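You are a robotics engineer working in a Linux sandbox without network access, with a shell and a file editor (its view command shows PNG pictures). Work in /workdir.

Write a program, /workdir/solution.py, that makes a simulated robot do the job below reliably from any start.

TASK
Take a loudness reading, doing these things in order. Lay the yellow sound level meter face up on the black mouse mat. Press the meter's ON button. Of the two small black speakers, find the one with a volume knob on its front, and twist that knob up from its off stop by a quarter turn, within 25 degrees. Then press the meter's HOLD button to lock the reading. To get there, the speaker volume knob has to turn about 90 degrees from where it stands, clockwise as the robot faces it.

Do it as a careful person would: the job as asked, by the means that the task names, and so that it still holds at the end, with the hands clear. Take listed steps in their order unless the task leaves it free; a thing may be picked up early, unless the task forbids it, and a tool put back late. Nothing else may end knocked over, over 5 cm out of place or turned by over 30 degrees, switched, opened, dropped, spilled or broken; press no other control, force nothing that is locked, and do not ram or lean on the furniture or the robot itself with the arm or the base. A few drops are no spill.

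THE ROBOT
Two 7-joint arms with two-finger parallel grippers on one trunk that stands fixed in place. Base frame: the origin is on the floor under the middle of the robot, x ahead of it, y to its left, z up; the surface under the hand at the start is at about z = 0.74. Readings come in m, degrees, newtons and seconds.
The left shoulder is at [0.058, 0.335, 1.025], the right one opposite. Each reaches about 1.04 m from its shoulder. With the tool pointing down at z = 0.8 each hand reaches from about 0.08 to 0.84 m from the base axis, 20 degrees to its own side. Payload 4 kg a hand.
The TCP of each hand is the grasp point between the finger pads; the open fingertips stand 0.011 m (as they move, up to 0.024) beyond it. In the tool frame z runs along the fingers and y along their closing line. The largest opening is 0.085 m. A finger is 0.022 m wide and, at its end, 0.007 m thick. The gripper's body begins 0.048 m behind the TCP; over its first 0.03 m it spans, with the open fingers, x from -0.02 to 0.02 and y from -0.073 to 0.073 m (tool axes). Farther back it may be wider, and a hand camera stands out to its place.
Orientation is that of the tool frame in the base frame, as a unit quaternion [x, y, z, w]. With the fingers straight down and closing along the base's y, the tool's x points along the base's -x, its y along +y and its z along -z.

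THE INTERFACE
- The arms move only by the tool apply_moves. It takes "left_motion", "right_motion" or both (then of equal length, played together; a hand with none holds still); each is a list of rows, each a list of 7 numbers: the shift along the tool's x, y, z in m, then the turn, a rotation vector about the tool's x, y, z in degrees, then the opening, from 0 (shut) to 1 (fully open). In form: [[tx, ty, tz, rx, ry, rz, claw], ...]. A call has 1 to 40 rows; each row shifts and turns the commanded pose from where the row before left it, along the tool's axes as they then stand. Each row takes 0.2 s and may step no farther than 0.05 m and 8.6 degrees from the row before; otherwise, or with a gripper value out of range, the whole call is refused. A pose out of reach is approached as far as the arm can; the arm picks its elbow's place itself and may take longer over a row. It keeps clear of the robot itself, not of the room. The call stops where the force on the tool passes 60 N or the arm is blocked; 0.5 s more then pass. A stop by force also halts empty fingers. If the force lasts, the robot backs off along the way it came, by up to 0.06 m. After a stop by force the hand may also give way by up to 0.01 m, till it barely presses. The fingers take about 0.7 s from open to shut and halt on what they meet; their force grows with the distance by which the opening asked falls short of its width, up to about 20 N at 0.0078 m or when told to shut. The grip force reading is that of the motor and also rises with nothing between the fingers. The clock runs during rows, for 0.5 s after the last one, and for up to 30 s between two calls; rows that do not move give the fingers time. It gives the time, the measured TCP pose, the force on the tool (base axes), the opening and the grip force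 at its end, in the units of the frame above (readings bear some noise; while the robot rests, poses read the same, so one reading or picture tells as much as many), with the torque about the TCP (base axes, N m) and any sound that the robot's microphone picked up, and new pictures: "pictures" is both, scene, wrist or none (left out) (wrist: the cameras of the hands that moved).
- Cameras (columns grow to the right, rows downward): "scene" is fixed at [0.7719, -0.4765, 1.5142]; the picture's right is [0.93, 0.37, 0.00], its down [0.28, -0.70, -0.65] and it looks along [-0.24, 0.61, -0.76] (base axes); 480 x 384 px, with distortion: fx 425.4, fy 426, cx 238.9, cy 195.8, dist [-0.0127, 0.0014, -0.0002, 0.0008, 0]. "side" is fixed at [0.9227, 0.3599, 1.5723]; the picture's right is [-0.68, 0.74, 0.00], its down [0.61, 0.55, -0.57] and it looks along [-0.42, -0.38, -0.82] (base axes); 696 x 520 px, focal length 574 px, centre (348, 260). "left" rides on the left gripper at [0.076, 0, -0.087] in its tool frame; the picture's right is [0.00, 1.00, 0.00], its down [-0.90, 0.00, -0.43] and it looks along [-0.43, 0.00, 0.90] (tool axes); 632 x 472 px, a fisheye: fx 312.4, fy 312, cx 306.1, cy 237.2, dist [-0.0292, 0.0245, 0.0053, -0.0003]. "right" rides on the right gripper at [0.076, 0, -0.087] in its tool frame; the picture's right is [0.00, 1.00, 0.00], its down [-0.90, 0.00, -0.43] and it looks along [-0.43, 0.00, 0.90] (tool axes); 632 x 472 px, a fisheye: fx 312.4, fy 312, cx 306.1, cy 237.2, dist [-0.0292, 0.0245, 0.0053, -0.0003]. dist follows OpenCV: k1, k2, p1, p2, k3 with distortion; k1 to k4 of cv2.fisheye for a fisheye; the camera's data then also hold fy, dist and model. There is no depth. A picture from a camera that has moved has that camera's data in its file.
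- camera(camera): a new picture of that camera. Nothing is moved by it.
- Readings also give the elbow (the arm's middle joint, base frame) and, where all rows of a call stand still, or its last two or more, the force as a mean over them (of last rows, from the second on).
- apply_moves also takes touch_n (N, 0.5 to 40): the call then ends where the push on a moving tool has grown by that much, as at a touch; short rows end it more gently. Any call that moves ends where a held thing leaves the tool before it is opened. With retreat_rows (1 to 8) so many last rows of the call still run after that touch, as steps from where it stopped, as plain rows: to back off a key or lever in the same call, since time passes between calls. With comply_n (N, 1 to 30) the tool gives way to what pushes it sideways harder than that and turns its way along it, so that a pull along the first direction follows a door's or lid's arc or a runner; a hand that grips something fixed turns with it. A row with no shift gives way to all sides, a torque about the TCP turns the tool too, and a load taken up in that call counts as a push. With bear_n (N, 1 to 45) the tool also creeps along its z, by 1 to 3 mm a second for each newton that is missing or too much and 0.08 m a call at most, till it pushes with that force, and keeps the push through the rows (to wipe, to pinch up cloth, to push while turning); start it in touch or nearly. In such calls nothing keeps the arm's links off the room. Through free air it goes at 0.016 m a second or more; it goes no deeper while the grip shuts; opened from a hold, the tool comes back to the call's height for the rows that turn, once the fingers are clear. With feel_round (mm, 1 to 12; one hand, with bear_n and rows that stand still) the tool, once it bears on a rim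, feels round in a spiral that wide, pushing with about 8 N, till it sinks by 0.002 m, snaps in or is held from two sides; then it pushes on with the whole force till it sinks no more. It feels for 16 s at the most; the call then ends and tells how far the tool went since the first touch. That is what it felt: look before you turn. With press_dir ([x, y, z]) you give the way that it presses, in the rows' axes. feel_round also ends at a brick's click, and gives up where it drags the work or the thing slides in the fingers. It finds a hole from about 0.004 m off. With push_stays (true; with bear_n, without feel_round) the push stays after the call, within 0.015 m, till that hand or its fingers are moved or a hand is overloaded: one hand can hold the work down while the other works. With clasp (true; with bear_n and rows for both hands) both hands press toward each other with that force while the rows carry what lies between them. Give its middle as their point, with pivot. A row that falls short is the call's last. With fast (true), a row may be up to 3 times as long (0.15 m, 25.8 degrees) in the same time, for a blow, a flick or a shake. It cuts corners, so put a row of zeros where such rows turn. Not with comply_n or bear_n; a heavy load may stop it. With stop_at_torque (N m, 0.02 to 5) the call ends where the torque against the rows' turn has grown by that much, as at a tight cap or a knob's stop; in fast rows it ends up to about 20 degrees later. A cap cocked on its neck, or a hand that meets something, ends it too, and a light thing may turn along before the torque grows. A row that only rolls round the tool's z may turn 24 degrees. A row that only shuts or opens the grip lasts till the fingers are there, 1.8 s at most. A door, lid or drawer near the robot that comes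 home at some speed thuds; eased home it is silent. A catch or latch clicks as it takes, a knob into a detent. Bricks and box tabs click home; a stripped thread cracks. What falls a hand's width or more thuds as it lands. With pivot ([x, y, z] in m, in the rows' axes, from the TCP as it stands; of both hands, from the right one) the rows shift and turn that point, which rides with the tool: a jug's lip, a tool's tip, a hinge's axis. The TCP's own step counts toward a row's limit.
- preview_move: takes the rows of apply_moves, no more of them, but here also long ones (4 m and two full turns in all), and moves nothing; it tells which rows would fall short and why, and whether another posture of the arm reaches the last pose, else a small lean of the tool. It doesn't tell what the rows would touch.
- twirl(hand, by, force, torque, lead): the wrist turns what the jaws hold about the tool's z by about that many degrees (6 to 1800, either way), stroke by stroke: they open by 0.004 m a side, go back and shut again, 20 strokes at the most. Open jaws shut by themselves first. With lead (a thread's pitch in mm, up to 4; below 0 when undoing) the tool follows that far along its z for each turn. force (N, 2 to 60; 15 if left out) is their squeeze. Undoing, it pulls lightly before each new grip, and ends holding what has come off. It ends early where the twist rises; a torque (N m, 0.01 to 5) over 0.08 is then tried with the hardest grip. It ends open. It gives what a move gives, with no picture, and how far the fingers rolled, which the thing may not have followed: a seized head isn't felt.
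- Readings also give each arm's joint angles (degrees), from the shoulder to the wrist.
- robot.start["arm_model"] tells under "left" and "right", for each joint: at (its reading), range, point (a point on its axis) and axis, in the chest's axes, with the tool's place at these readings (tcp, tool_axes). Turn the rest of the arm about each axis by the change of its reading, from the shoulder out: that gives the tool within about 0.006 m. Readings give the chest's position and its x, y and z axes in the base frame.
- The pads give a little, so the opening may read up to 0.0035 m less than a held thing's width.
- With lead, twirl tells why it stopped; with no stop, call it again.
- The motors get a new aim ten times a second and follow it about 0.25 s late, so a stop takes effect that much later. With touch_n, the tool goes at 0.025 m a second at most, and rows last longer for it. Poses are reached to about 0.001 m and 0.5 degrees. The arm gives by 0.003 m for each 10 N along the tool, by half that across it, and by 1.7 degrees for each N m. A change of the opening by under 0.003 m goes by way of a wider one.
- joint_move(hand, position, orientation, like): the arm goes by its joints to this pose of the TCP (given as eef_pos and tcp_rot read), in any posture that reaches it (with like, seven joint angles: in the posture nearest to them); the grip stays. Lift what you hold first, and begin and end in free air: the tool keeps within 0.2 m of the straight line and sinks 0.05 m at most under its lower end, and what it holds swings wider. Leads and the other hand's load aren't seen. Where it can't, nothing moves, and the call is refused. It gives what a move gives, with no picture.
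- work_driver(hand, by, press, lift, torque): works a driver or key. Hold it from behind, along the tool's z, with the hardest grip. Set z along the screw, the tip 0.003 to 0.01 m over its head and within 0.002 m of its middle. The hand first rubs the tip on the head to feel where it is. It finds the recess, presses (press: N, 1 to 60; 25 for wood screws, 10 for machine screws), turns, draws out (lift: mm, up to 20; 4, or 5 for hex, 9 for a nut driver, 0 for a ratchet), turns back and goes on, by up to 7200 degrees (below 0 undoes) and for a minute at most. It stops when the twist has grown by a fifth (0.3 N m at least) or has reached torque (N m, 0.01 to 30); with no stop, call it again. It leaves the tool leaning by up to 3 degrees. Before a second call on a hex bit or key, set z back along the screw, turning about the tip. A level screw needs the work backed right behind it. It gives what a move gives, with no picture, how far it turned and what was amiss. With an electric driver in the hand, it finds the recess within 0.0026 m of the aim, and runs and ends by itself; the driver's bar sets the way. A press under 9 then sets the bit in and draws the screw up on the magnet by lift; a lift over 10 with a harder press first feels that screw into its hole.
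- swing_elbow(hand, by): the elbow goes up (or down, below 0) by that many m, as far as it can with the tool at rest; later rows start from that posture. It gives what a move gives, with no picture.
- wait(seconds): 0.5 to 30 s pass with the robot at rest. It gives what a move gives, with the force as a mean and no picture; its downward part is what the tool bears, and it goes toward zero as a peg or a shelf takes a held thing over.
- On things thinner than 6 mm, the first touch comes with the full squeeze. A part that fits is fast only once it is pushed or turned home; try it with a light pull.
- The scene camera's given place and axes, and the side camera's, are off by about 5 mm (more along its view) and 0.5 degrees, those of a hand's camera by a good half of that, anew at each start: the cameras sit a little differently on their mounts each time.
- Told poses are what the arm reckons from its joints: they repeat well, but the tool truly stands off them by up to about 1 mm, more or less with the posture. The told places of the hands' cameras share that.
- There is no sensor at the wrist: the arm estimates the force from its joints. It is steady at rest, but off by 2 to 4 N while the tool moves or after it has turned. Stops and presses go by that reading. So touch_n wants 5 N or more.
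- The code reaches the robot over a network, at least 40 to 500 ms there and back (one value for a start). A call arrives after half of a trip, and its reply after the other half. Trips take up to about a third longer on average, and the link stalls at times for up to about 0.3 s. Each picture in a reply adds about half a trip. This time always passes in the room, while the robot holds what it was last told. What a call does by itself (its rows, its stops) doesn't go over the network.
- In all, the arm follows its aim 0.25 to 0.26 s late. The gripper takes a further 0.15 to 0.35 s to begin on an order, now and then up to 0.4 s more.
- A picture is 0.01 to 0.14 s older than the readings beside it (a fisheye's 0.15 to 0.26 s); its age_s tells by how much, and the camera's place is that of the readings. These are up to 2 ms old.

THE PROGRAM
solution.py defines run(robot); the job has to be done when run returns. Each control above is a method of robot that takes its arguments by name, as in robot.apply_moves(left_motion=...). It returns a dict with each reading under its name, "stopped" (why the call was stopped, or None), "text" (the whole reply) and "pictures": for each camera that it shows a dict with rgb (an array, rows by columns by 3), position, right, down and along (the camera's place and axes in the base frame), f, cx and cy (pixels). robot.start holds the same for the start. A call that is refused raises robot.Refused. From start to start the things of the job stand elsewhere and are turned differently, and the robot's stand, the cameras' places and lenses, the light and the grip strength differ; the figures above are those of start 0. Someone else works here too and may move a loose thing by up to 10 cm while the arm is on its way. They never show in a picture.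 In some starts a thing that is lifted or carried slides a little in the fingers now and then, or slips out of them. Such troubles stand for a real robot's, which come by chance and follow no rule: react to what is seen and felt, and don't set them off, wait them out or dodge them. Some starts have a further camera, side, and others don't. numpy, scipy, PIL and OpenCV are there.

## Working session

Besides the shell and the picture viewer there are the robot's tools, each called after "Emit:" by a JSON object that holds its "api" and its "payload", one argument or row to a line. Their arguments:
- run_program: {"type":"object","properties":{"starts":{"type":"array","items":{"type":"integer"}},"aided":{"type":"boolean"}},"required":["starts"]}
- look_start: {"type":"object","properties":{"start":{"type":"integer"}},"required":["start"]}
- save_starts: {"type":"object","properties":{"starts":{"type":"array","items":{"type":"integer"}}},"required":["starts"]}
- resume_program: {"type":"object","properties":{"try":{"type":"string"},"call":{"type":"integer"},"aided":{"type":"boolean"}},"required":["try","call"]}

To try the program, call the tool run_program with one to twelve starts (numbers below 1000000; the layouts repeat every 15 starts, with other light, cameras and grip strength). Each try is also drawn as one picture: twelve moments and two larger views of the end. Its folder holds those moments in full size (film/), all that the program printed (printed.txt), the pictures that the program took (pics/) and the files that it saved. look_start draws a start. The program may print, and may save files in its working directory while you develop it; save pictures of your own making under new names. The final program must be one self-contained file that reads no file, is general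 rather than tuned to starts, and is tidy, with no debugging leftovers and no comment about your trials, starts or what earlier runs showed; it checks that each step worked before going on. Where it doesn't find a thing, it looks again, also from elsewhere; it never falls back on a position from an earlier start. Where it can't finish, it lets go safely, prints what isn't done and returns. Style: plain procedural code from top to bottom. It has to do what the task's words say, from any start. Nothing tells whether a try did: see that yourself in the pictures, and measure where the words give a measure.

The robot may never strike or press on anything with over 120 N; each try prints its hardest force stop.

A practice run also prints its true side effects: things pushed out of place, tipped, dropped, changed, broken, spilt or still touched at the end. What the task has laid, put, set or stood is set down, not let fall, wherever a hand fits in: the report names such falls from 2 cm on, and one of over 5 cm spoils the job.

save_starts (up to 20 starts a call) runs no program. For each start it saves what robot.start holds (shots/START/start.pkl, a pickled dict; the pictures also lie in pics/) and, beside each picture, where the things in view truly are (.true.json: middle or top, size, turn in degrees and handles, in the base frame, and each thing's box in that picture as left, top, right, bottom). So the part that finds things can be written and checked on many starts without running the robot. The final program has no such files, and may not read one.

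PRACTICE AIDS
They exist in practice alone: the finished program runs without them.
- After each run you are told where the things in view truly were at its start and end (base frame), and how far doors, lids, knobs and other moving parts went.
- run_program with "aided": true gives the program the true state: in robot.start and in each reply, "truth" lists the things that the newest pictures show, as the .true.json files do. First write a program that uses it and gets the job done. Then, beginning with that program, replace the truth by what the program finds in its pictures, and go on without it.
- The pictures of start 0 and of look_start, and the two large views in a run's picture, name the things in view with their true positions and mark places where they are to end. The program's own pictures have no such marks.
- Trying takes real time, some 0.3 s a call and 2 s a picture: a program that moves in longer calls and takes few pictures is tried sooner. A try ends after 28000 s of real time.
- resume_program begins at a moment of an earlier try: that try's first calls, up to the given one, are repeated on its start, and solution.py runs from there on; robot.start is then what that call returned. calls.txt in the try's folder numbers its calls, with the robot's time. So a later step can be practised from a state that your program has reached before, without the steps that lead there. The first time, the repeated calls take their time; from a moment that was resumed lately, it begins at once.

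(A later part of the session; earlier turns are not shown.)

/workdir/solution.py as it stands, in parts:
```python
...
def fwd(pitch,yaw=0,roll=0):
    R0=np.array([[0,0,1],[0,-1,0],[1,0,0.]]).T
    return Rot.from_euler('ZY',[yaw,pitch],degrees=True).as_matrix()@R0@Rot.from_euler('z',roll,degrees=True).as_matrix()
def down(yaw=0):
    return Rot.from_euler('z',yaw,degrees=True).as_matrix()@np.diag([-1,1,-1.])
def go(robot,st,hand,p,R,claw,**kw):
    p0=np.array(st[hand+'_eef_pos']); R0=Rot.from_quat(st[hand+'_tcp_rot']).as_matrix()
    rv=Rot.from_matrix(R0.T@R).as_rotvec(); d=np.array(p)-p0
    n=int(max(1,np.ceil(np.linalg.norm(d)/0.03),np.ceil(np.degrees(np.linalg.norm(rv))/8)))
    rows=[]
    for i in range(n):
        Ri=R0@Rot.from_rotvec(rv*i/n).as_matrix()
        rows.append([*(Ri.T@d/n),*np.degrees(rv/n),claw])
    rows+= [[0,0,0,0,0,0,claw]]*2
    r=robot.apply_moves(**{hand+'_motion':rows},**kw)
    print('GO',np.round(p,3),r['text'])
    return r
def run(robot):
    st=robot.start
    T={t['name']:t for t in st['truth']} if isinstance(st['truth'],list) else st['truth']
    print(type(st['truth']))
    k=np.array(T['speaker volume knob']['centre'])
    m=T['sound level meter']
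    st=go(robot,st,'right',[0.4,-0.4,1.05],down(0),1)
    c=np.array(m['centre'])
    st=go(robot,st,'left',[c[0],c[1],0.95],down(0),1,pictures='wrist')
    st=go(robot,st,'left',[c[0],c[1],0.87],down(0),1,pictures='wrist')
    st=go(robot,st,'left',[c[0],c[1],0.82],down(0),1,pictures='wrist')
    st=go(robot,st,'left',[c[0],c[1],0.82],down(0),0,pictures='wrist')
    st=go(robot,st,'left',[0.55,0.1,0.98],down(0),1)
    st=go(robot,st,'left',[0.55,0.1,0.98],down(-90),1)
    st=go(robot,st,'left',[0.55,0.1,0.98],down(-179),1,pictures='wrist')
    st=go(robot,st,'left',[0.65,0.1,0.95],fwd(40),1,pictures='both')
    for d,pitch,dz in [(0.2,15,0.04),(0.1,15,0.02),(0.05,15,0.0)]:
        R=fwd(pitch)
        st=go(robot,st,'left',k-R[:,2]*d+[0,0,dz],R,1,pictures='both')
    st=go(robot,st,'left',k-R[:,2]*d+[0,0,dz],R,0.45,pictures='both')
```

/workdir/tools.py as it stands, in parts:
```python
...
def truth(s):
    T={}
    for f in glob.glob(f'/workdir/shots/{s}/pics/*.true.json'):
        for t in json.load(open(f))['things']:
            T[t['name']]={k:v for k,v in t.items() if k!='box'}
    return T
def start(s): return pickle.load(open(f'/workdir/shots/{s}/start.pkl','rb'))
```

```bash
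cd /workdir; ls runs/002_start4 runs/002_start4/pics runs/002_start4/film; cat runs/002_start4/calls.txt | cut -c1-200; grep -E "GO|left_joint" runs/002_start4/printed.txt | cut -c1-150; python3 -c "
import cv2, numpy as np, glob
f=sorted(glob.glob('runs/002_start4/pics/*left.png'))
print(f)
ims=[cv2.imread(x) for x in f[1:5]]
cv2.imwrite('v/a.jpg',np.vstack([np.hstack(ims[:2]),np.hstack(ims[2:])]))
"
```

```text
runs/002_start4:
calls.txt
film
film.png
pics
printed.txt
solution.py

runs/002_start4/film:
00_0s.png
01_7s.png
02_12s.png
03_12s.png
04_18s.png
05_20s.png
06_21s.png
07_22s.png
08_23s.png
09_23s.png
10_25s.png
11_25s.png

runs/002_start4/pics:
000_left.json
000_left.png
000_right.json
000_right.png
000_scene.json
000_scene.png
000_side.json
000_side.png
002_left.json
002_left.png
004_left.json
004_left.png
005_left.json
005_left.png
006_left.json
006_left.png
011_left.json
011_left.png
012_left.json
012_left.png
012_scene.json
012_scene.png
013_left.json
013_left.png
013_scene.json
013_scene.png
014_left.json
014_left.png
014_scene.json
014_scene.png
015_left.json
015_left.png
015_scene.json
015_scene.png
016_left.json
016_left.png
016_scene.json
016_scene.png
1 2.7 s apply_moves
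2 6.5 s apply_moves
3 8.2 s apply_moves
4 9.8 s apply_moves
5 12.0 s apply_moves
6 15.3 s apply_moves
7 18.3 s apply_moves
8 19.1 s apply_moves
9 20.0 s apply_moves
10 21.0 s apply_moves
11 22.0 s apply_moves
12 23.0 s apply_moves
13 24.6 s apply_moves
GO [ 0.4  -0.4   1.05] clock: 2.7
left_joint angles: [-27.3, 49.1, -72.3, 77.5, 46.3, 85.2, 138.2]
GO [ 0.339 -0.076  0.95 ] clock: 6.5
left_joint angles: [21.0, 45.3, -65.5, 84.0, 41.6, 77.2, 90.8]
GO [ 0.339 -0.076  0.87 ] clock: 8.2
left_joint angles: [22.4, 50.5, -60.6, 90.6, 46.8, 67.3, 86.7]
GO [ 0.339 -0.076  0.82 ] clock: 9.8
left_joint angles: [23.5, 54.8, -57.9, 93.6, 51.7, 62.0, 83.6]
GO [ 0.339 -0.076  0.82 ] clock: 12.0
left_joint angles: [23.7, 54.8, -57.9, 93.0, 51.1, 62.5, 83.6]
GO [0.55 0.1  0.98] clock: 15.3
left_joint angles: [-4.0, 49.5, -66.4, 69.5, 44.2, 86.7, 124.7]
GO [0.55 0.1  0.98] clock: 18.3
left_joint angles: [-2.6, 75.2, -114.5, 69.7, 83.5, 117.4, 175.7]
GO [0.55 0.1  0.98] clock: 19.1
left_joint angles: [-2.7, 75.1, -114.4, 70.1, 83.3, 117.4, 175.4]
GO [0.65 0.1  0.95] clock: 20.0
left_joint angles: [-2.6, 75.1, -114.1, 70.4, 83.5, 117.4, 175.6]
GO [0.73  0.052 0.874] clock: 21.0
left_joint angles: [-2.6, 75.1, -114.2, 70.4, 83.5, 117.4, 175.6]
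GO [0.826 0.052 0.828] clock: 22.0
left_joint angles: [-2.7, 75.1, -113.9, 71.6, 83.9, 117.0, 175.3]
GO [0.875 0.052 0.795] clock: 23.0
left_joint angles: [-2.6, 75.0, -113.6, 71.8, 84.1, 116.8, 175.2]
GO [0.875 0.052 0.795] clock: 24.6
left_joint angles: [-2.6, 75.1, -113.5, 71.9, 84.1, 116.7, 175.6]
['runs/002_start4/pics/000_left.png', 'runs/002_start4/pics/002_left.png', 'runs/002_start4/pics/004_left.png', 'runs/002_start4/pics/005_left.png', 'runs/002_start4/pics/006_left.png', 'runs/002_start4/pics/011_left.png', 'runs/002_start4/pics/012_left.png', 'runs/002_start4/pics/013_left.png', 'runs/002_start4/pics/014_left.png', 'runs/002_start4/pics/015_left.png', 'runs/002_start4/pics/016_left.png']
```

View /workdir/v/a.jpg

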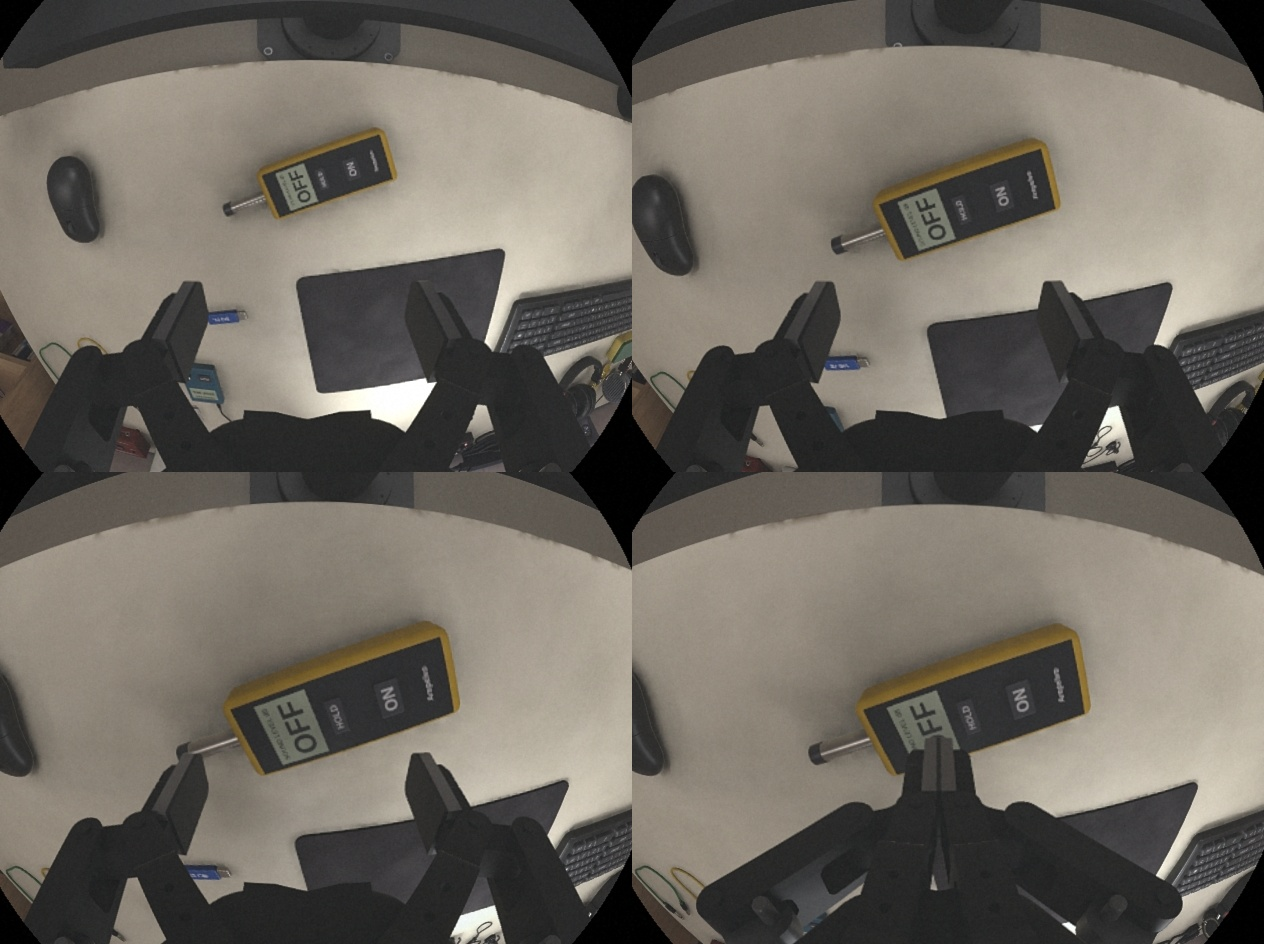

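```bash
cd /workdir; python3 - <<'E'
s=open('solution.py').read()
i=s.index("    c=np.array(m['centre'])")
s=s[:i]+'''    st=go(robot,st,'left',[0.55,0.1,0.98],down(90),1)
    st=go(robot,st,'left',[0.55,0.1,0.98],down(179),1,pictures='wrist')
    st=go(robot,st,'left',[0.65,0.1,0.95],fwd(40),1,pictures='both')
    for d,pitch,dz in [(0.2,15,0.04),(0.1,15,0.02),(0.05,15,0.0)]:
        R=fwd(pitch)
        st=go(robot,st,'left',k-R[:,2]*d+[0,0,dz],R,1,pictures='both')
    st=go(robot,st,'left',k-R[:,2]*d+[0,0,dz],R,0.45,pictures='both')
    robot.camera(camera='side')
'''
s=s.replace("print('GO',np.round(p,3),r['text'])","print('GO',np.round(p,3),r['stopped'],r[hand+'_eef_pos'],r[hand+'_joint angles'],r[hand+'_force'])")
open('solution.py','w').write(s)
E
```

```text
(no output)
```

Emit:
{"api": "run_program", "payload": {
  "starts": [4],
  "aided": true
}}

```text
start 4: the program ran to its end; ended at 21 s after 9 calls; force stops 0; side effects: none; picture: runs/003_start4/film.png
truly, at the start (base frame, m): sound level meter middle [0.339, -0.076, 0.754], turned -160.0 degrees; mouse mat middle [0.549, 0.061, 0.741], turned -82.0 degrees; meter power button middle [0.323, -0.034, 0.769], slid to -0.0 (shut 0.0, open 0.001); speaker volume knob middle [0.923, 0.052, 0.782], turned to 0.0 degrees (shut 0.0, open 270.0); meter hold button middle [0.333, -0.061, 0.769], slid to -0.0 (shut 0.0, open 0.001); blue usb stick middle [0.515, -0.175, 0.744], turned 10.0 degrees; player volume knob middle [0.63, -0.256, 0.759], turned to 200.0 degrees (shut 0.0, open 270.0); play button middle [0.634, -0.228, 0.755], slid to -0.0 (shut 0.0, open 0.001); keyboard middle [0.565, 0.45, 0.753], turned -88.0 degrees; music player middle [0.66, -0.24, 0.747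], turned -90.0 degrees; earbud cord middle [0.74, 0.204, 0.743]; computer mouse middle [0.35, -0.35, 0.759], turned -90.0 degrees; right earbud middle [0.755, 0.154, 0.752], turned -90.0 degrees; left earbud middle [0.802, 0.252, 0.753], turned -90.0 degrees; player lead mini plug middle [0.714, -0.224, 0.747], turned -90.0 degrees; earbud cord middle [0.799, 0.202, 0.744]
truly, at the end (base frame, m): sound level meter middle [0.339, -0.076, 0.754], turned -160.0 degrees; mouse mat middle [0.549, 0.061, 0.741], turned -82.0 degrees; meter power button middle [0.323, -0.034, 0.769], slid to -0.0 (shut 0.0, open 0.001); speaker volume knob middle [0.923, 0.052, 0.782], turned to 0.0 degrees (shut 0.0, open 270.0); meter hold button middle [0.333, -0.061, 0.769], slid to -0.0 (shut 0.0, open 0.001); fourth mixer level knob middle [0.915, 0.122, 0.772], turned to 145.0 degrees (shut 0.0, open 270.0); powered speaker middle [0.956, 0.052, 0.804], turned -90.0 degrees; third mixer level knob middle [0.915, 0.139, 0.772], turned to 268.0 degrees (shut 0.0, open 270.0); second mixer level knob middle [0.915, 0.155, 0.772], turned to 205.0 degrees (shut 0.0, open 270.0); mixer output plug middle [0.957, 0.117, 0.753], turned -90.0 degrees; line mixer middle [0.926, 0.147, 0.753], turned -90.0 degrees; music lead jack plug middle [0.955, 0.132, 0.753], turned -90.0 degrees; first mixer level knob middle [0.914, 0.171, 0.772], turned to 130.0 degrees (shut 0.0, open 270.0); player lead jack plug middle [0.864, -0.065, 0.745], turned 0.0 degrees; chat lead jack plug middle [0.955, 0.145, 0.753], turned -90.0 degrees; game lead jack plug middle [0.955, 0.157, 0.753], turned -90.0 degrees
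truly, parts that move: meter power button slides from 0 (shut) to 1 (open) mm: -0 at the start, -0 to -0 on the way, -0 at the end; speaker volume knob turns from 0 (shut) to 270 (open) degrees: 0 at the start, 0 to 0 on the way, 0 at the end; meter hold button slides from 0 (shut) to 1 (open) mm: -0 at the start, -0 to -0 on the way, -0 at the end; player volume knob turns from 0 (shut) to 270 (open) degrees: 200 at the start, 200 to 200 on the way, 200 at the end; play button slides from 0 (shut) to 1 (open) mm: -0 at the start, -0 to -0 on the way, -0 at the end; first amplifier level knob turns from 0 (shut) to 270 (open) degrees: 25 at the start, 25 to 25 on the way, 25 at the end; monitor power button slides from 0 (shut) to 1 (open) mm: -0 at the start, -0 to -0 on the way, -0 at the end; fourth mixer level knob turns from 0 (shut) to 270 (open) degrees: 145 at the start, 145 to 145 on the way, 145 at the end
<class 'list'>
GO [ 0.4  -0.4   1.05] None [0.3999, -0.3995, 1.0498] [-66.1, 15.6, -68.0, 98.1, 14.8, 76.3, 175.2] [1.0, -0.1, -3.4]
GO [0.55 0.1  0.98] None [0.5503, 0.1002, 0.9803] [1.6, 42.6, -47.9, 69.2, 30.3, 80.7, 43.8] [0.0, 0.2, -7.1]
GO [0.55 0.1  0.98] None [0.5495, 0.1002, 0.9801] [11.1, 37.0, -26.4, 70.3, 16.2, 76.2, -35.7] [0.3, -1.4, -10.3]
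GO [0.65 0.1  0.95] None [0.6504, 0.1, 0.9496] [67.2, 39.0, 51.8, 109.3, 76.7, -3.7, -113.3] [3.0, 1.7, -6.5]
GO [0.73  0.052 0.874] None [0.7302, 0.0516, 0.8736] [79.6, 95.3, 85.1, 103.8, 20.6, -27.0, -112.7] [3.5, -2.1, -3.2]
GO [0.826 0.052 0.828] None [0.8261, 0.0524, 0.8278] [67.1, 99.6, 84.4, 84.5, 17.3, -20.0, -113.1] [4.9, -4.3, -3.4]
GO [0.875 0.052 0.795] None [0.8745, 0.0521, 0.7953] [60.1, 102.3, 84.6, 71.9, 15.8, -14.3, -113.3] [4.5, -2.9, -3.2]
GO [0.875 0.052 0.795] None [0.875, 0.0516, 0.7949] [59.9, 101.9, 84.1, 71.6, 16.3, -14.0, -113.0] [3.3, -3.1, -2.6]
```

```bash
cd /workdir; ls runs/003_start4/pics/*.png; cat > mont.py <<'E'
import sys, cv2, numpy as np
# usage: mont.py out cols gamma files...
out,cols,gam=sys.argv[1],int(sys.argv[2]),float(sys.argv[3])
ims=[cv2.imread(f) for f in sys.argv[4:]]
h,w=ims[0].shape[:2]
ims=[(255*(cv2.resize(i,(w,h))/255.)**gam).astype('uint8') for i in ims]
while len(ims)%cols: ims.append(ims[0]*0)
cv2.imwrite(out,np.vstack([np.hstack(ims[i:i+cols]) for i in range(0,len(ims),cols)]))
E
P=runs/003_start4/pics; python3 mont.py v/a.jpg 3 0.65 $(ls $P/*left.png | tail -5) $(ls $P/*side.png | tail -1)
```

```text
runs/003_start4/pics/000_left.png
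runs/003_start4/pics/000_right.png
runs/003_start4/pics/000_scene.png
runs/003_start4/pics/000_side.png
runs/003_start4/pics/004_left.png
runs/003_start4/pics/005_left.png
runs/003_start4/pics/005_scene.png
runs/003_start4/pics/006_left.png
runs/003_start4/pics/006_scene.png
runs/003_start4/pics/007_left.png
runs/003_start4/pics/007_scene.png
runs/003_start4/pics/008_left.png
runs/003_start4/pics/008_scene.png
runs/003_start4/pics/009_left.png
runs/003_start4/pics/009_scene.png
runs/003_start4/pics/010_side.png
```

View /workdir/v/a.jpg

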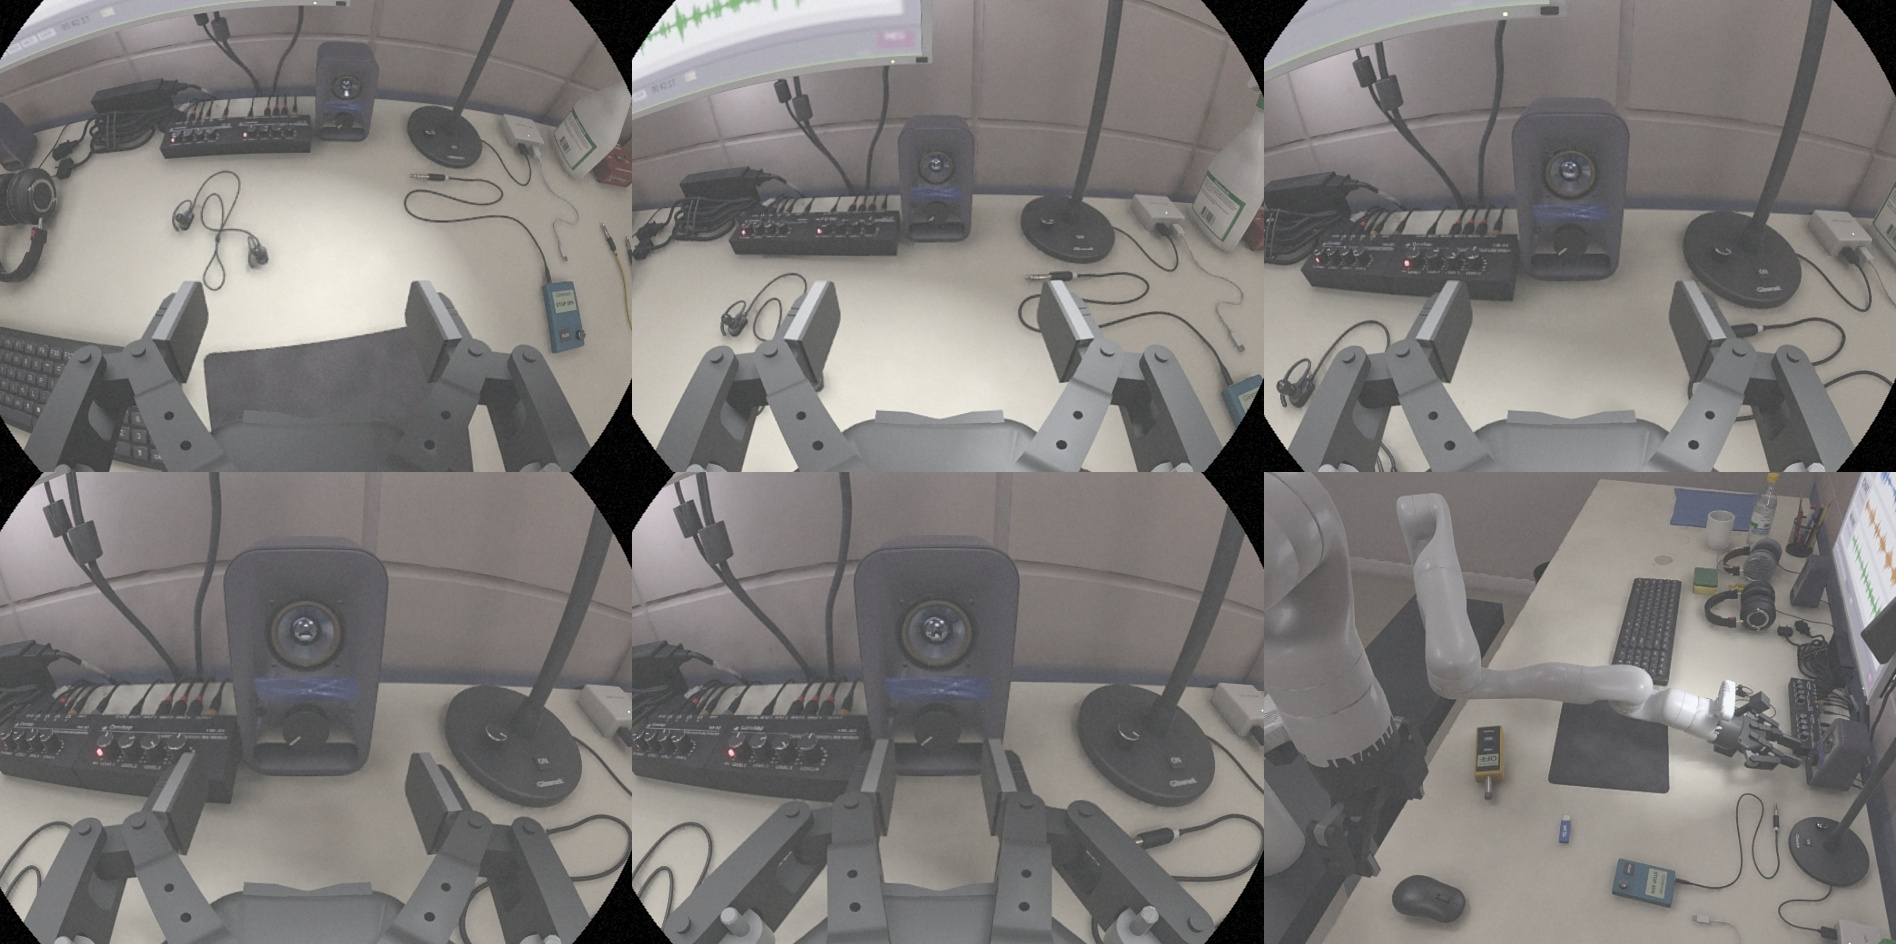

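```bash
cd /workdir; cat > cam.py <<'E'
import numpy as np, cv2, json
def load(f):
    p=json.load(open(f.replace('.png','.json')))
    p['rgb']=cv2.imread(f)[:,:,::-1].copy()
    return p
def project(p,X):
    X=np.asarray(X,float); d=X-np.asarray(p['position'])
    x,y,z=d@np.asarray(p['right']),d@np.asarray(p['down']),d@np.asarray(p['along'])
    k=p.get('dist',[0]*5)
    if p.get('model')=='fisheye':
        r=np.hypot(x,y)+1e-12; t=np.arctan2(r,z); t2=t*t
        s=t*(1+t2*(k[0]+t2*(k[1]+t2*(k[2]+t2*k[3]))))/r
        u,v=x*s,y*s
    else:
        x,y=x/z,y/z; r2=x*x+y*y; s=1+r2*(k[0]+r2*(k[1]+r2*k[4]))
        u=x*s+2*k[2]*x*y+k[3]*(r2+2*x*x); v=y*s+k[2]*(r2+2*y*y)+2*k[3]*x*y
    return np.stack([u*p['f']+p['cx'],v*p.get('fy',p['f'])+p['cy']],-1)
def ray(p,uv):
    K=np.array([[p['f'],0,p['cx']],[0,p.get('fy',p['f']),p['cy']],[0,0,1]])
    uv=np.array(uv,float).reshape(-1,1,2)
    if p.get('model')=='fisheye': n=cv2.fisheye.undistortPoints(uv,K,np.array(p['dist']))
    else: n=cv2.undistortPoints(uv,K,np.array(p.get('dist',[0.]*5),float))
    n=n.reshape(-1,2)
    d=n[:,:1]*np.array(p['right'])+n[:,1:]*np.array(p['down'])+np.array(p['along'])
    return d/np.linalg.norm(d,axis=1,keepdims=True)
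def rect(p,o,a,b,w,h,res):
    u,v=np.meshgrid((np.arange(w)-(w-1)/2)*res,(np.arange(h)-(h-1)/2)*res)
    X=np.asarray(o)+u[...,None]*np.asarray(a)+v[...,None]*np.asarray(b)
    m=project(p,X).astype('float32')
    return cv2.remap(p['rgb'],m[...,0],m[...,1],cv2.INTER_CUBIC)
def tri(ps,uvs):
    A=np.zeros((3,3));b=np.zeros(3)
    for p,uv in zip(ps,uvs):
        d=ray(p,uv)[0];M=np.eye(3)-np.outer(d,d);A+=M;b+=M@np.array(p['position'])
    return np.linalg.solve(A,b)
E
python3 -c "
from cam import *
ax=np.array([0.989,0,-0.15]); up=np.array([0.15,0,0.989])
o=np.array([0.922,0.052,0.782])+up*0.02
out=[]
for n in [5,6,7,8]:
    p=load(f'runs/003_start4/pics/00{n}_left.png')
    i=rect(p,o,[0,-1,0],-up,450,700,0.0002)
    i=(255*np.clip(i/110.,0,1)**0.8).astype('uint8')
    cv2.drawMarker(i,(225,450),(255,0,0),0,10)
    out.append(i[:,:,::-1])
cv2.imwrite('v/a.jpg',np.hstack(out))
"

```

```text
(no output)
```

View /workdir/v/a.jpg

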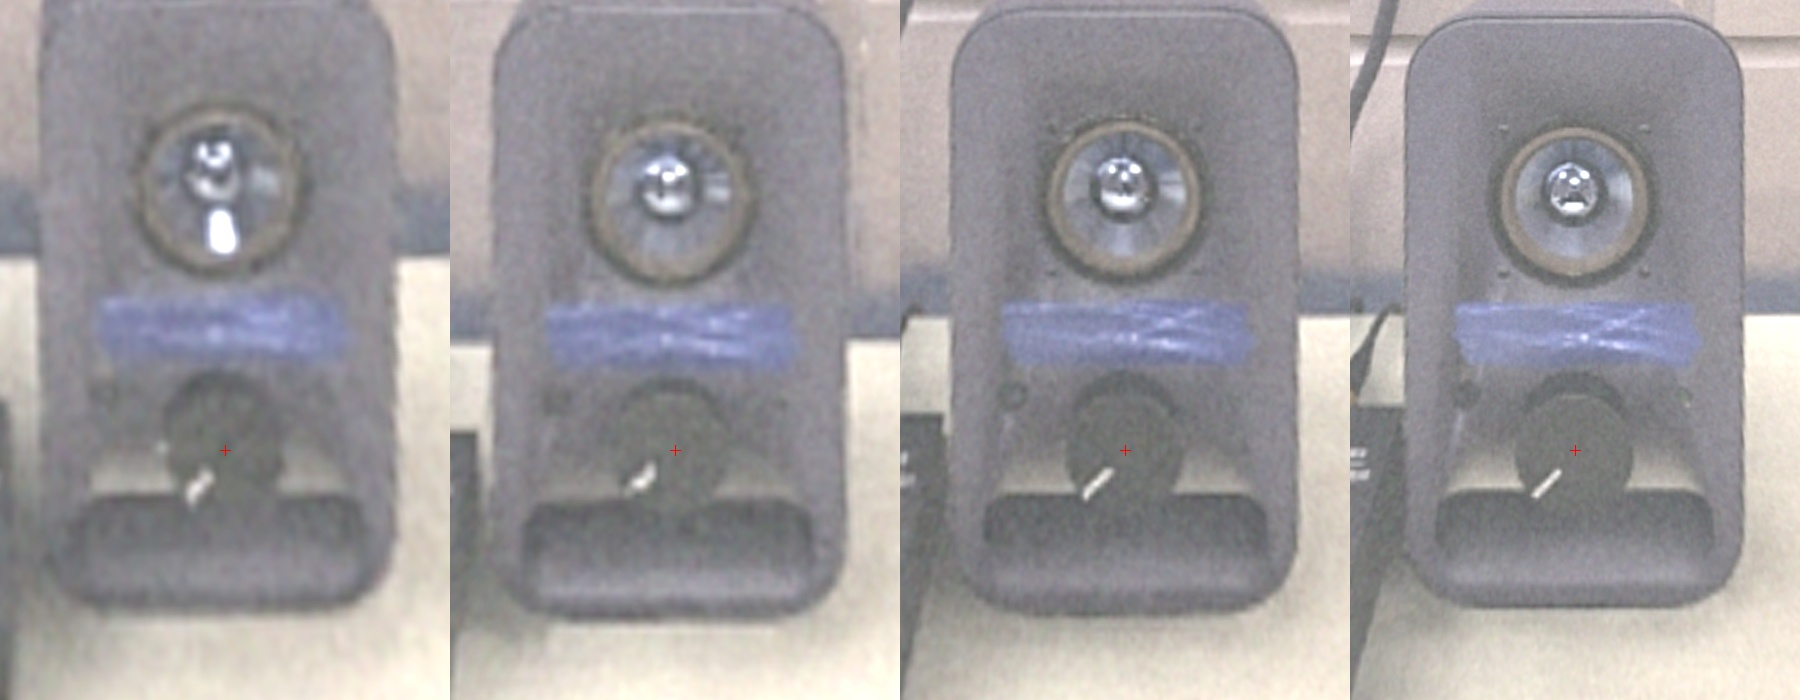

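```bash
cd /workdir; python3 -c "
from cam import *; from tools import *
from scipy.spatial.transform import Rotation as Rot
np.set_printoptions(precision=4,suppress=True,linewidth=150)
out=[]
for s in range(15):
    S=start(s); p=S['left']if 'left' in S else S['pictures']['left']
    R=Rot.from_quat(S['left_tcp_rot']).as_matrix(); t=np.array(S['left_eef_pos'])
    q=dict(p); q['position']=R.T@(p['position']-t)
    for k in ['right','down','along']: q[k]=R.T@p[k]
    print(s,q['position'],q['right'],q['along'],p['f'],p['cx'],p['cy'],p['dist'],S['left_gripper_width'])
    if s<6:
        i=rect(q,[0.005,0,0.011],[0,1,0],[-1,0,0],900,300,0.00015)
        i=(255*(i/255.)**0.6).astype('uint8')
        for y in(-0.0425,0.0425): cv2.drawMarker(i,(int(450+y/0.00015),int(150-0.006/0.00015)),(255,0,0),0,10)
        out.append(i[:,:,::-1])
cv2.imwrite('v/a.jpg',np.vstack([np.hstack(out[i:i+2]) for i in (0,2,4)]))
"

```

```text
0 [ 0.0765  0.0005 -0.0867] [ 0.0005  1.     -0.0008] [-0.4292  0.0009  0.9033] 312.4 306.1 237.2 [-0.0292  0.0245  0.0053 -0.0003] 0.0851
1 [ 0.0767  0.     -0.0868] [-0.0002  1.      0.    ] [-0.4292 -0.      0.9032] 312.4 306.1 237.2 [-0.0292  0.0245  0.0053 -0.0003] 0.0852
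2 [ 0.076   0.0004 -0.0866] [-0.0004  1.      0.0005] [-0.4294 -0.0007  0.9032] 312.4 306.1 237.2 [-0.0292  0.0245  0.0053 -0.0003] 0.0853
3 [ 0.0767  0.0003 -0.0868] [0.0004 1.     0.0018] [-0.4292 -0.0014  0.9032] 312.4 306.1 237.2 [-0.0292  0.0245  0.0053 -0.0003] 0.0851
4 [ 0.0767 -0.0003 -0.0867] [-0.0011  1.      0.0001] [-0.4289 -0.0006  0.9034] 312.4 306.1 237.2 [-0.0292  0.0245  0.0053 -0.0003] 0.0852
5 [ 0.0764  0.0004 -0.0864] [-0.0003  1.     -0.0006] [-0.431   0.0005  0.9023] 312.4 306.1 237.2 [-0.0292  0.0245  0.0053 -0.0003] 0.0851
6 [ 0.0758  0.0006 -0.0858] [0.    1.    0.002] [-0.4307 -0.0019  0.9025] 312.4 306.1 237.2 [-0.0292  0.0245  0.0053 -0.0003] 0.0853
7 [ 0.0761  0.0003 -0.0866] [0.0004 1.     0.0012] [-0.4311 -0.0009  0.9023] 312.4 306.1 237.2 [-0.0292  0.0245  0.0053 -0.0003] 0.0851
8 [ 0.0756 -0.0001 -0.0865] [-0.0026  1.     -0.0011] [-0.4291 -0.0001  0.9032] 312.4 306.1 237.2 [-0.0292  0.0245  0.0053 -0.0003] 0.0853
9 [ 0.076  -0.0007 -0.0866] [ 0.0012  1.     -0.0012] [-0.43    0.0016  0.9028] 312.4 306.1 237.2 [-0.0292  0.0245  0.0053 -0.0003] 0.0851
10 [ 0.0766 -0.0008 -0.0866] [0.0001 1.     0.0007] [-0.4311 -0.0005  0.9023] 312.4 306.1 237.2 [-0.0292  0.0245  0.0053 -0.0003] 0.0853
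11 [ 0.0767 -0.0007 -0.0864] [0.0001 1.     0.0007] [-0.4301 -0.0005  0.9028] 312.4 306.1 237.2 [-0.0292  0.0245  0.0053 -0.0003] 0.0851
12 [ 0.0764  0.0005 -0.0862] [0.0009 1.     0.001 ] [-0.4315 -0.0005  0.9021] 312.4 306.1 237.2 [-0.0292  0.0245  0.0053 -0.0003] 0.0853
13 [ 0.0756 -0.0001 -0.0866] [0.0002 1.     0.0014] [-0.4314 -0.0012  0.9021] 312.4 306.1 237.2 [-0.0292  0.0245  0.0053 -0.0003] 0.0853
14 [ 0.0757  0.0003 -0.0864] [ 0.0002  1.     -0.0001] [-0.4307  0.0002  0.9025] 312.4 306.1 237.2 [-0.0292  0.0245  0.0053 -0.0003] 0.0853
```

View /workdir/v/a.jpg

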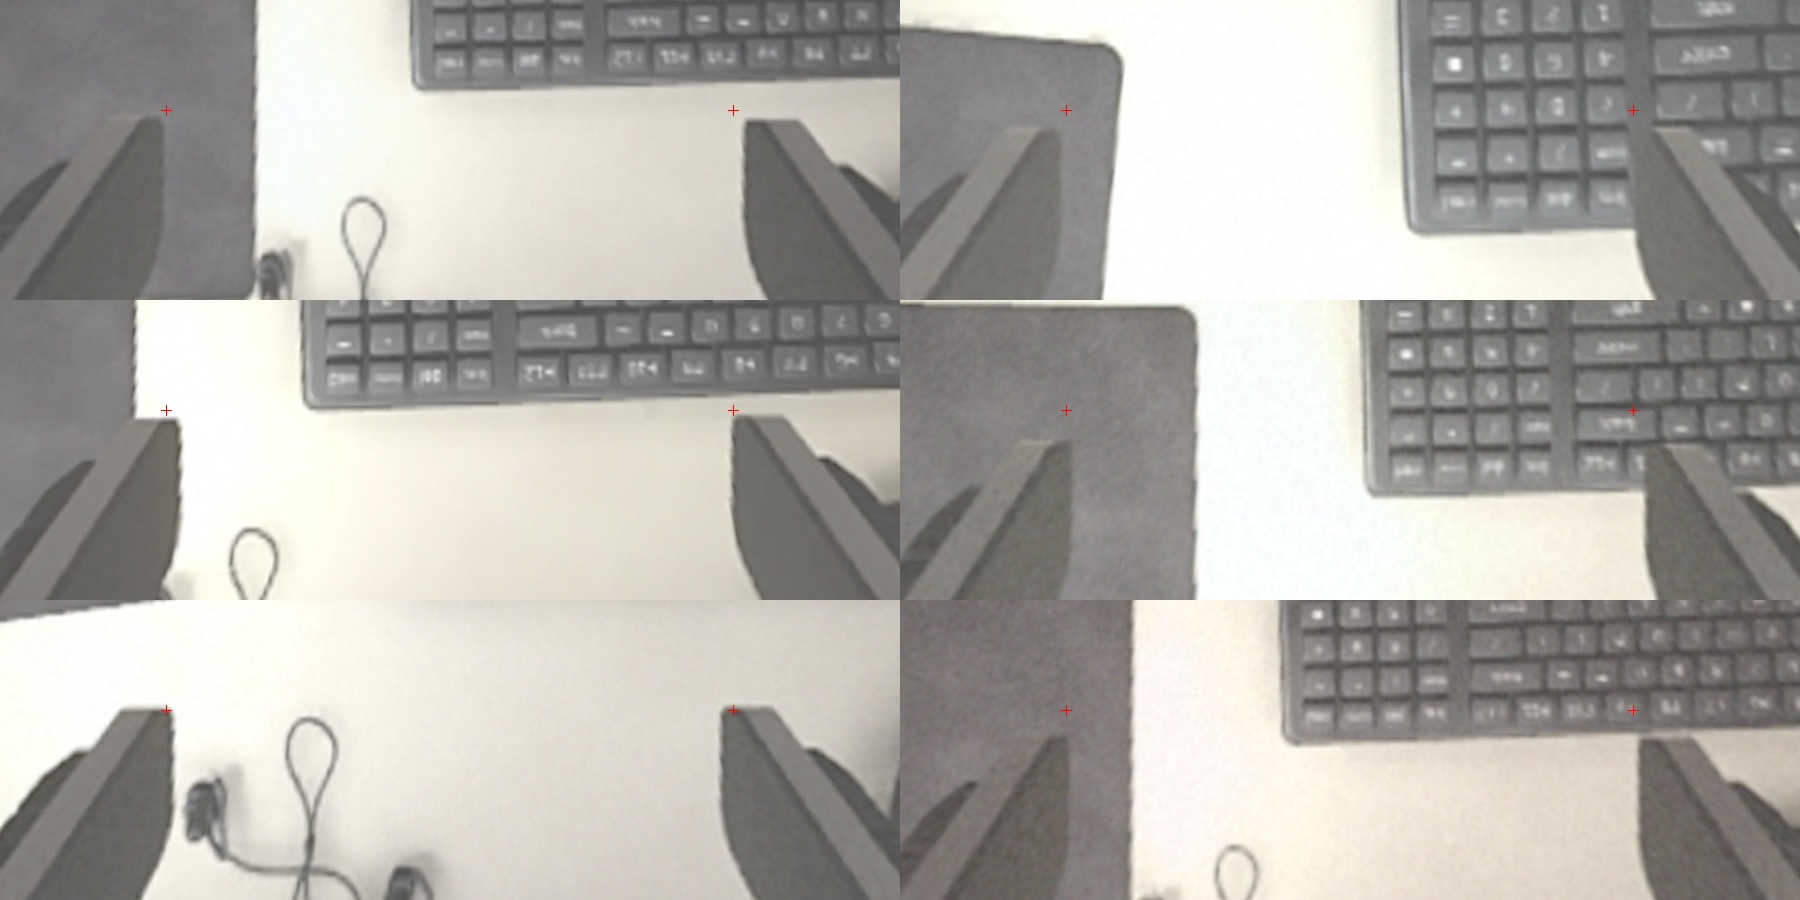

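Emit:
{"api": "save_starts", "payload": {
  "starts": [15,16,17,18,19,20,21,22,23,24,25,26,27,28,29,30,31,32,33,34]
}}

```text
shots/15: start.pkl, pics/000_scene.true.json, pics/000_right.true.json, pics/000_left.true.json, pics/000_side.true.json
shots/16: start.pkl, pics/000_scene.true.json, pics/000_right.true.json, pics/000_left.true.json, pics/000_side.true.json
shots/17: start.pkl, pics/000_scene.true.json, pics/000_right.true.json, pics/000_left.true.json, pics/000_side.true.json
shots/18: start.pkl, pics/000_scene.true.json, pics/000_right.true.json, pics/000_left.true.json, pics/000_side.true.json
shots/19: start.pkl, pics/000_scene.true.json, pics/000_right.true.json, pics/000_left.true.json, pics/000_side.true.json
shots/20: start.pkl, pics/000_scene.true.json, pics/000_right.true.json, pics/000_left.true.json, pics/000_side.true.json
shots/21: start.pkl, pics/000_scene.true.json, pics/000_right.true.json, pics/000_left.true.json, pics/000_side.true.json
shots/22: start.pkl, pics/000_scene.true.json, pics/000_right.true.json, pics/000_left.true.json, pics/000_side.true.json
shots/23: start.pkl, pics/000_scene.true.json, pics/000_right.true.json, pics/000_left.true.json, pics/000_side.true.json
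shots/24: start.pkl, pics/000_scene.true.json, pics/000_right.true.json, pics/000_left.true.json, pics/000_side.true.json
shots/25: start.pkl, pics/000_scene.true.json, pics/000_right.true.json, pics/000_left.true.json, pics/000_side.true.json
shots/26: start.pkl, pics/000_scene.true.json, pics/000_right.true.json, pics/000_left.true.json, pics/000_side.true.json
shots/27: start.pkl, pics/000_scene.true.json, pics/000_right.true.json, pics/000_left.true.json, pics/000_side.true.json
shots/28: start.pkl, pics/000_scene.true.json, pics/000_right.true.json, pics/000_left.true.json, pics/000_side.true.json
shots/29: start.pkl, pics/000_scene.true.json, pics/000_right.true.json, pics/000_left.true.json, pics/000_side.true.json
shots/30: start.pkl, pics/000_scene.true.json, pics/000_right.true.json, pics/000_left.true.json, pics/000_side.true.json
shots/31: start.pkl, pics/000_scene.true.json, pics/000_right.true.json, pics/000_left.true.json, pics/000_side.true.json
shots/32: start.pkl, pics/000_scene.true.json, pics/000_right.true.json, pics/000_left.true.json, pics/000_side.true.json
shots/33: start.pkl, pics/000_scene.true.json, pics/000_right.true.json, pics/000_left.true.json, pics/000_side.true.json
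shots/34: start.pkl, pics/000_scene.true.json, pics/000_right.true.json, pics/000_left.true.json, pics/000_side.true.json
```

```bash
cd /workdir; python3 -c "
from cam import *; from tools import *
a=cv2.imread('shots/4/pics/000_left.png')[270:472,60:330]
b=cv2.imread('runs/003_start4/pics/007_left.png')[270:472,60:330]
g=lambda i:(255*(i/255.)**0.6).astype('uint8')
cv2.imwrite('v/a.jpg',np.hstack([cv2.resize(g(i),None,fx=3,fy=3,interpolation=cv2.INTER_CUBIC) for i in (a,b)]))
import os
for s in range(35):
    S=start(s); print(s, 'side' in S['pictures'], S['pictures']['left']['f'], S['pictures']['left']['rgb'].shape[0], end=' | ')
    T=truth(s)
    if s>=15:
        T0=truth(s%15); print(T['sound level meter']['centre']==T0['sound level meter']['centre'],T['mouse mat']['centre']==T0['mouse mat']['centre'],end=' ')
"

```

```text
0 True 312.4 472 | 1 True 312.4 472 | 2 True 312.4 472 | 3 True 312.4 472 | 4 True 312.4 472 | 5 True 312.4 472 | 6 True 312.4 472 | 7 True 312.4 472 | 8 True 312.4 472 | 9 True 312.4 472 | 10 True 312.4 472 | 11 True 312.4 472 | 12 True 312.4 472 | 13 True 312.4 472 | 14 True 312.4 472 | 15 True 312.4 472 | True True 16 True 312.4 472 | True True 17 True 312.4 472 | True True 18 True 312.4 472 | True True 19 True 312.4 472 | True True 20 True 312.4 472 | True True 21 True 312.4 472 | True True 22 True 312.4 472 | True True 23 True 312.4 472 | True True 24 True 312.4 472 | True True 25 True 312.4 472 | True True 26 True 312.4 472 | True True 27 True 312.4 472 | True True 28 True 312.4 472 | True True 29 True 312.4 472 | True True 30 True 312.4 472 | True True 31 True 312.4 472 | True True 32 True 312.4 472 | True True 33 True 312.4 472 | True True 34 True 312.4 472 | True True 
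```

View /workdir/v/a.jpg

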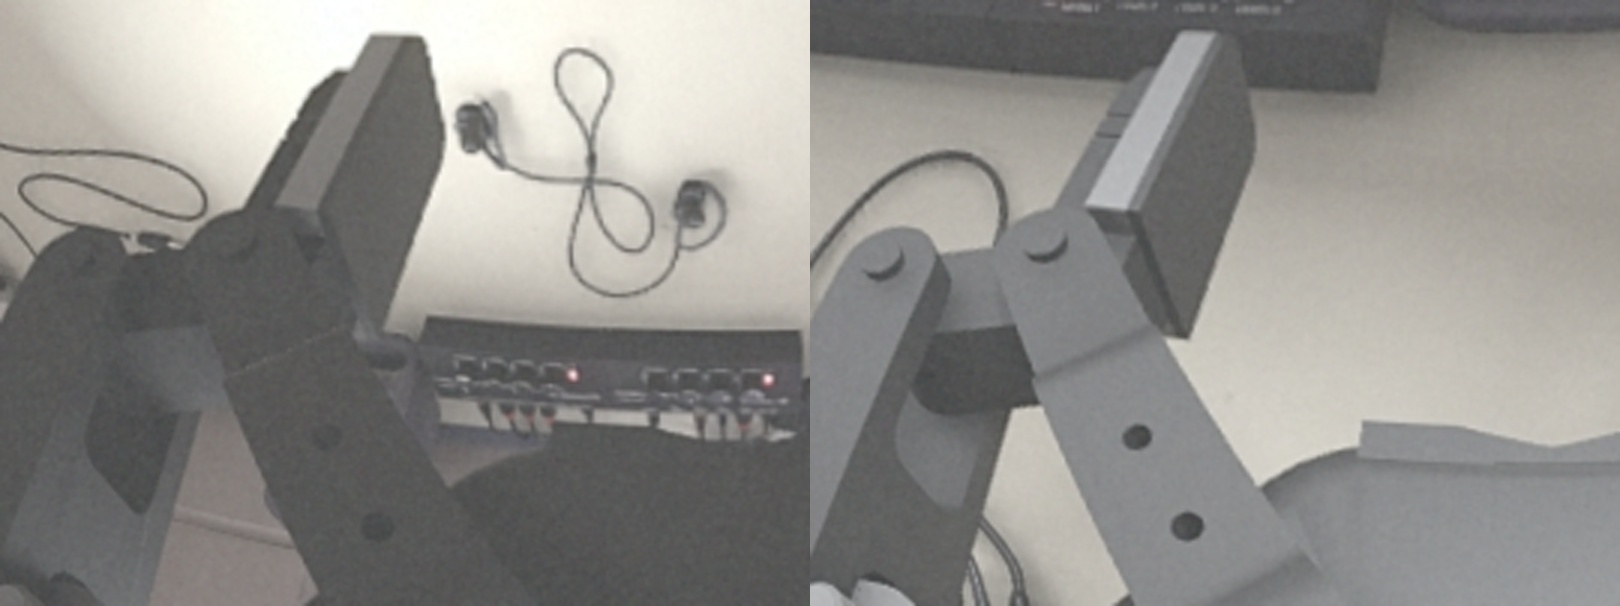

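```bash
cd /workdir; python3 -c "
from cam import *; from tools import *
from scipy.spatial.transform import Rotation as Rot
c=[]
for s in range(35):
    S=start(s)
    for cam in ['scene','side']:
        p=S['pictures'][cam]
        for h in ['left','right']:
            t=np.array(S[h+'_eef_pos'])+[0,0,0.1]; d=t-p['position']; r=np.linalg.norm(d)
            uv=project(p,[t+[0,0,0.12],t-[0,0,0.12]]); H,W=p['rgb'].shape[:2]
            if (uv>20).all() and (uv<[W-20,H]).all(): c.append((abs(d[0]/r)+r*0.3*500/p['f'],s,cam,h))
c.sort(); print(c[:4]); out=[]
for _,s,cam,h in c[:3]:
    S=start(s); p=S['pictures'][cam]; t=np.array(S[h+'_eef_pos'])
    i=rect(p,t+[0,0,0.13],[1,0,0],[0,0,-1],560,700,0.0005); i=(255*(i/255.)**0.5).astype('uint8')
    for x in np.arange(-0.12,0.121,0.02):
        for z in np.arange(-0.02,0.3,0.02):
            cv2.circle(i,(int(280+x/0.0005),int(350-(z-0.13)/0.0005)),3 if abs(x)<1e-6 or abs(z*10-round(z*10))<1e-6 else 1,(255,0,0),-1)
    out.append(i[:,:,::-1])
cv2.imwrite('v/a.jpg',np.hstack(out))
# lamp head picks, room frame = relative to knob
ims=[]
for s,cam in [(1,'scene'),(7,'scene'),(0,'side'),(3,'side')]:
    S=start(s); p=S['pictures'][cam]; i=p['rgb'][:,:,::-1].copy(); i=(255*(i/255.)**0.6).astype('uint8')
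    k=np.array(truth(s)['speaker volume knob']['centre'])
    for z,col in[(1.1,(0,0,255)),(1.2,(0,255,0))]:
        for x in (-0.2,-0.1,0):
            for y in (-0.2,-0.1,0):
                u=project(p,[k[0]+x,k[1]+y,z]); cv2.circle(i,tuple(int(a) for a in u),2,col,-1)
                cv2.putText(i,f'{int(-x*10)}{int(-y*10)}',tuple(int(a) for a in u),0,0.35,col,1)
    ims.append(cv2.resize(i,(640,500)))
cv2.imwrite('v/b.jpg',np.vstack([np.hstack(ims[:2]),np.hstack(ims[2:])]))
"

```

```text
[(np.float64(0.1553637004297036), 25, 'side', 'right'), (np.float64(0.1779856034283831), 16, 'side', 'left'), (np.float64(0.19653286935489112), 22, 'side', 'left'), (np.float64(0.22016897352879708), 8, 'side', 'right')]
```

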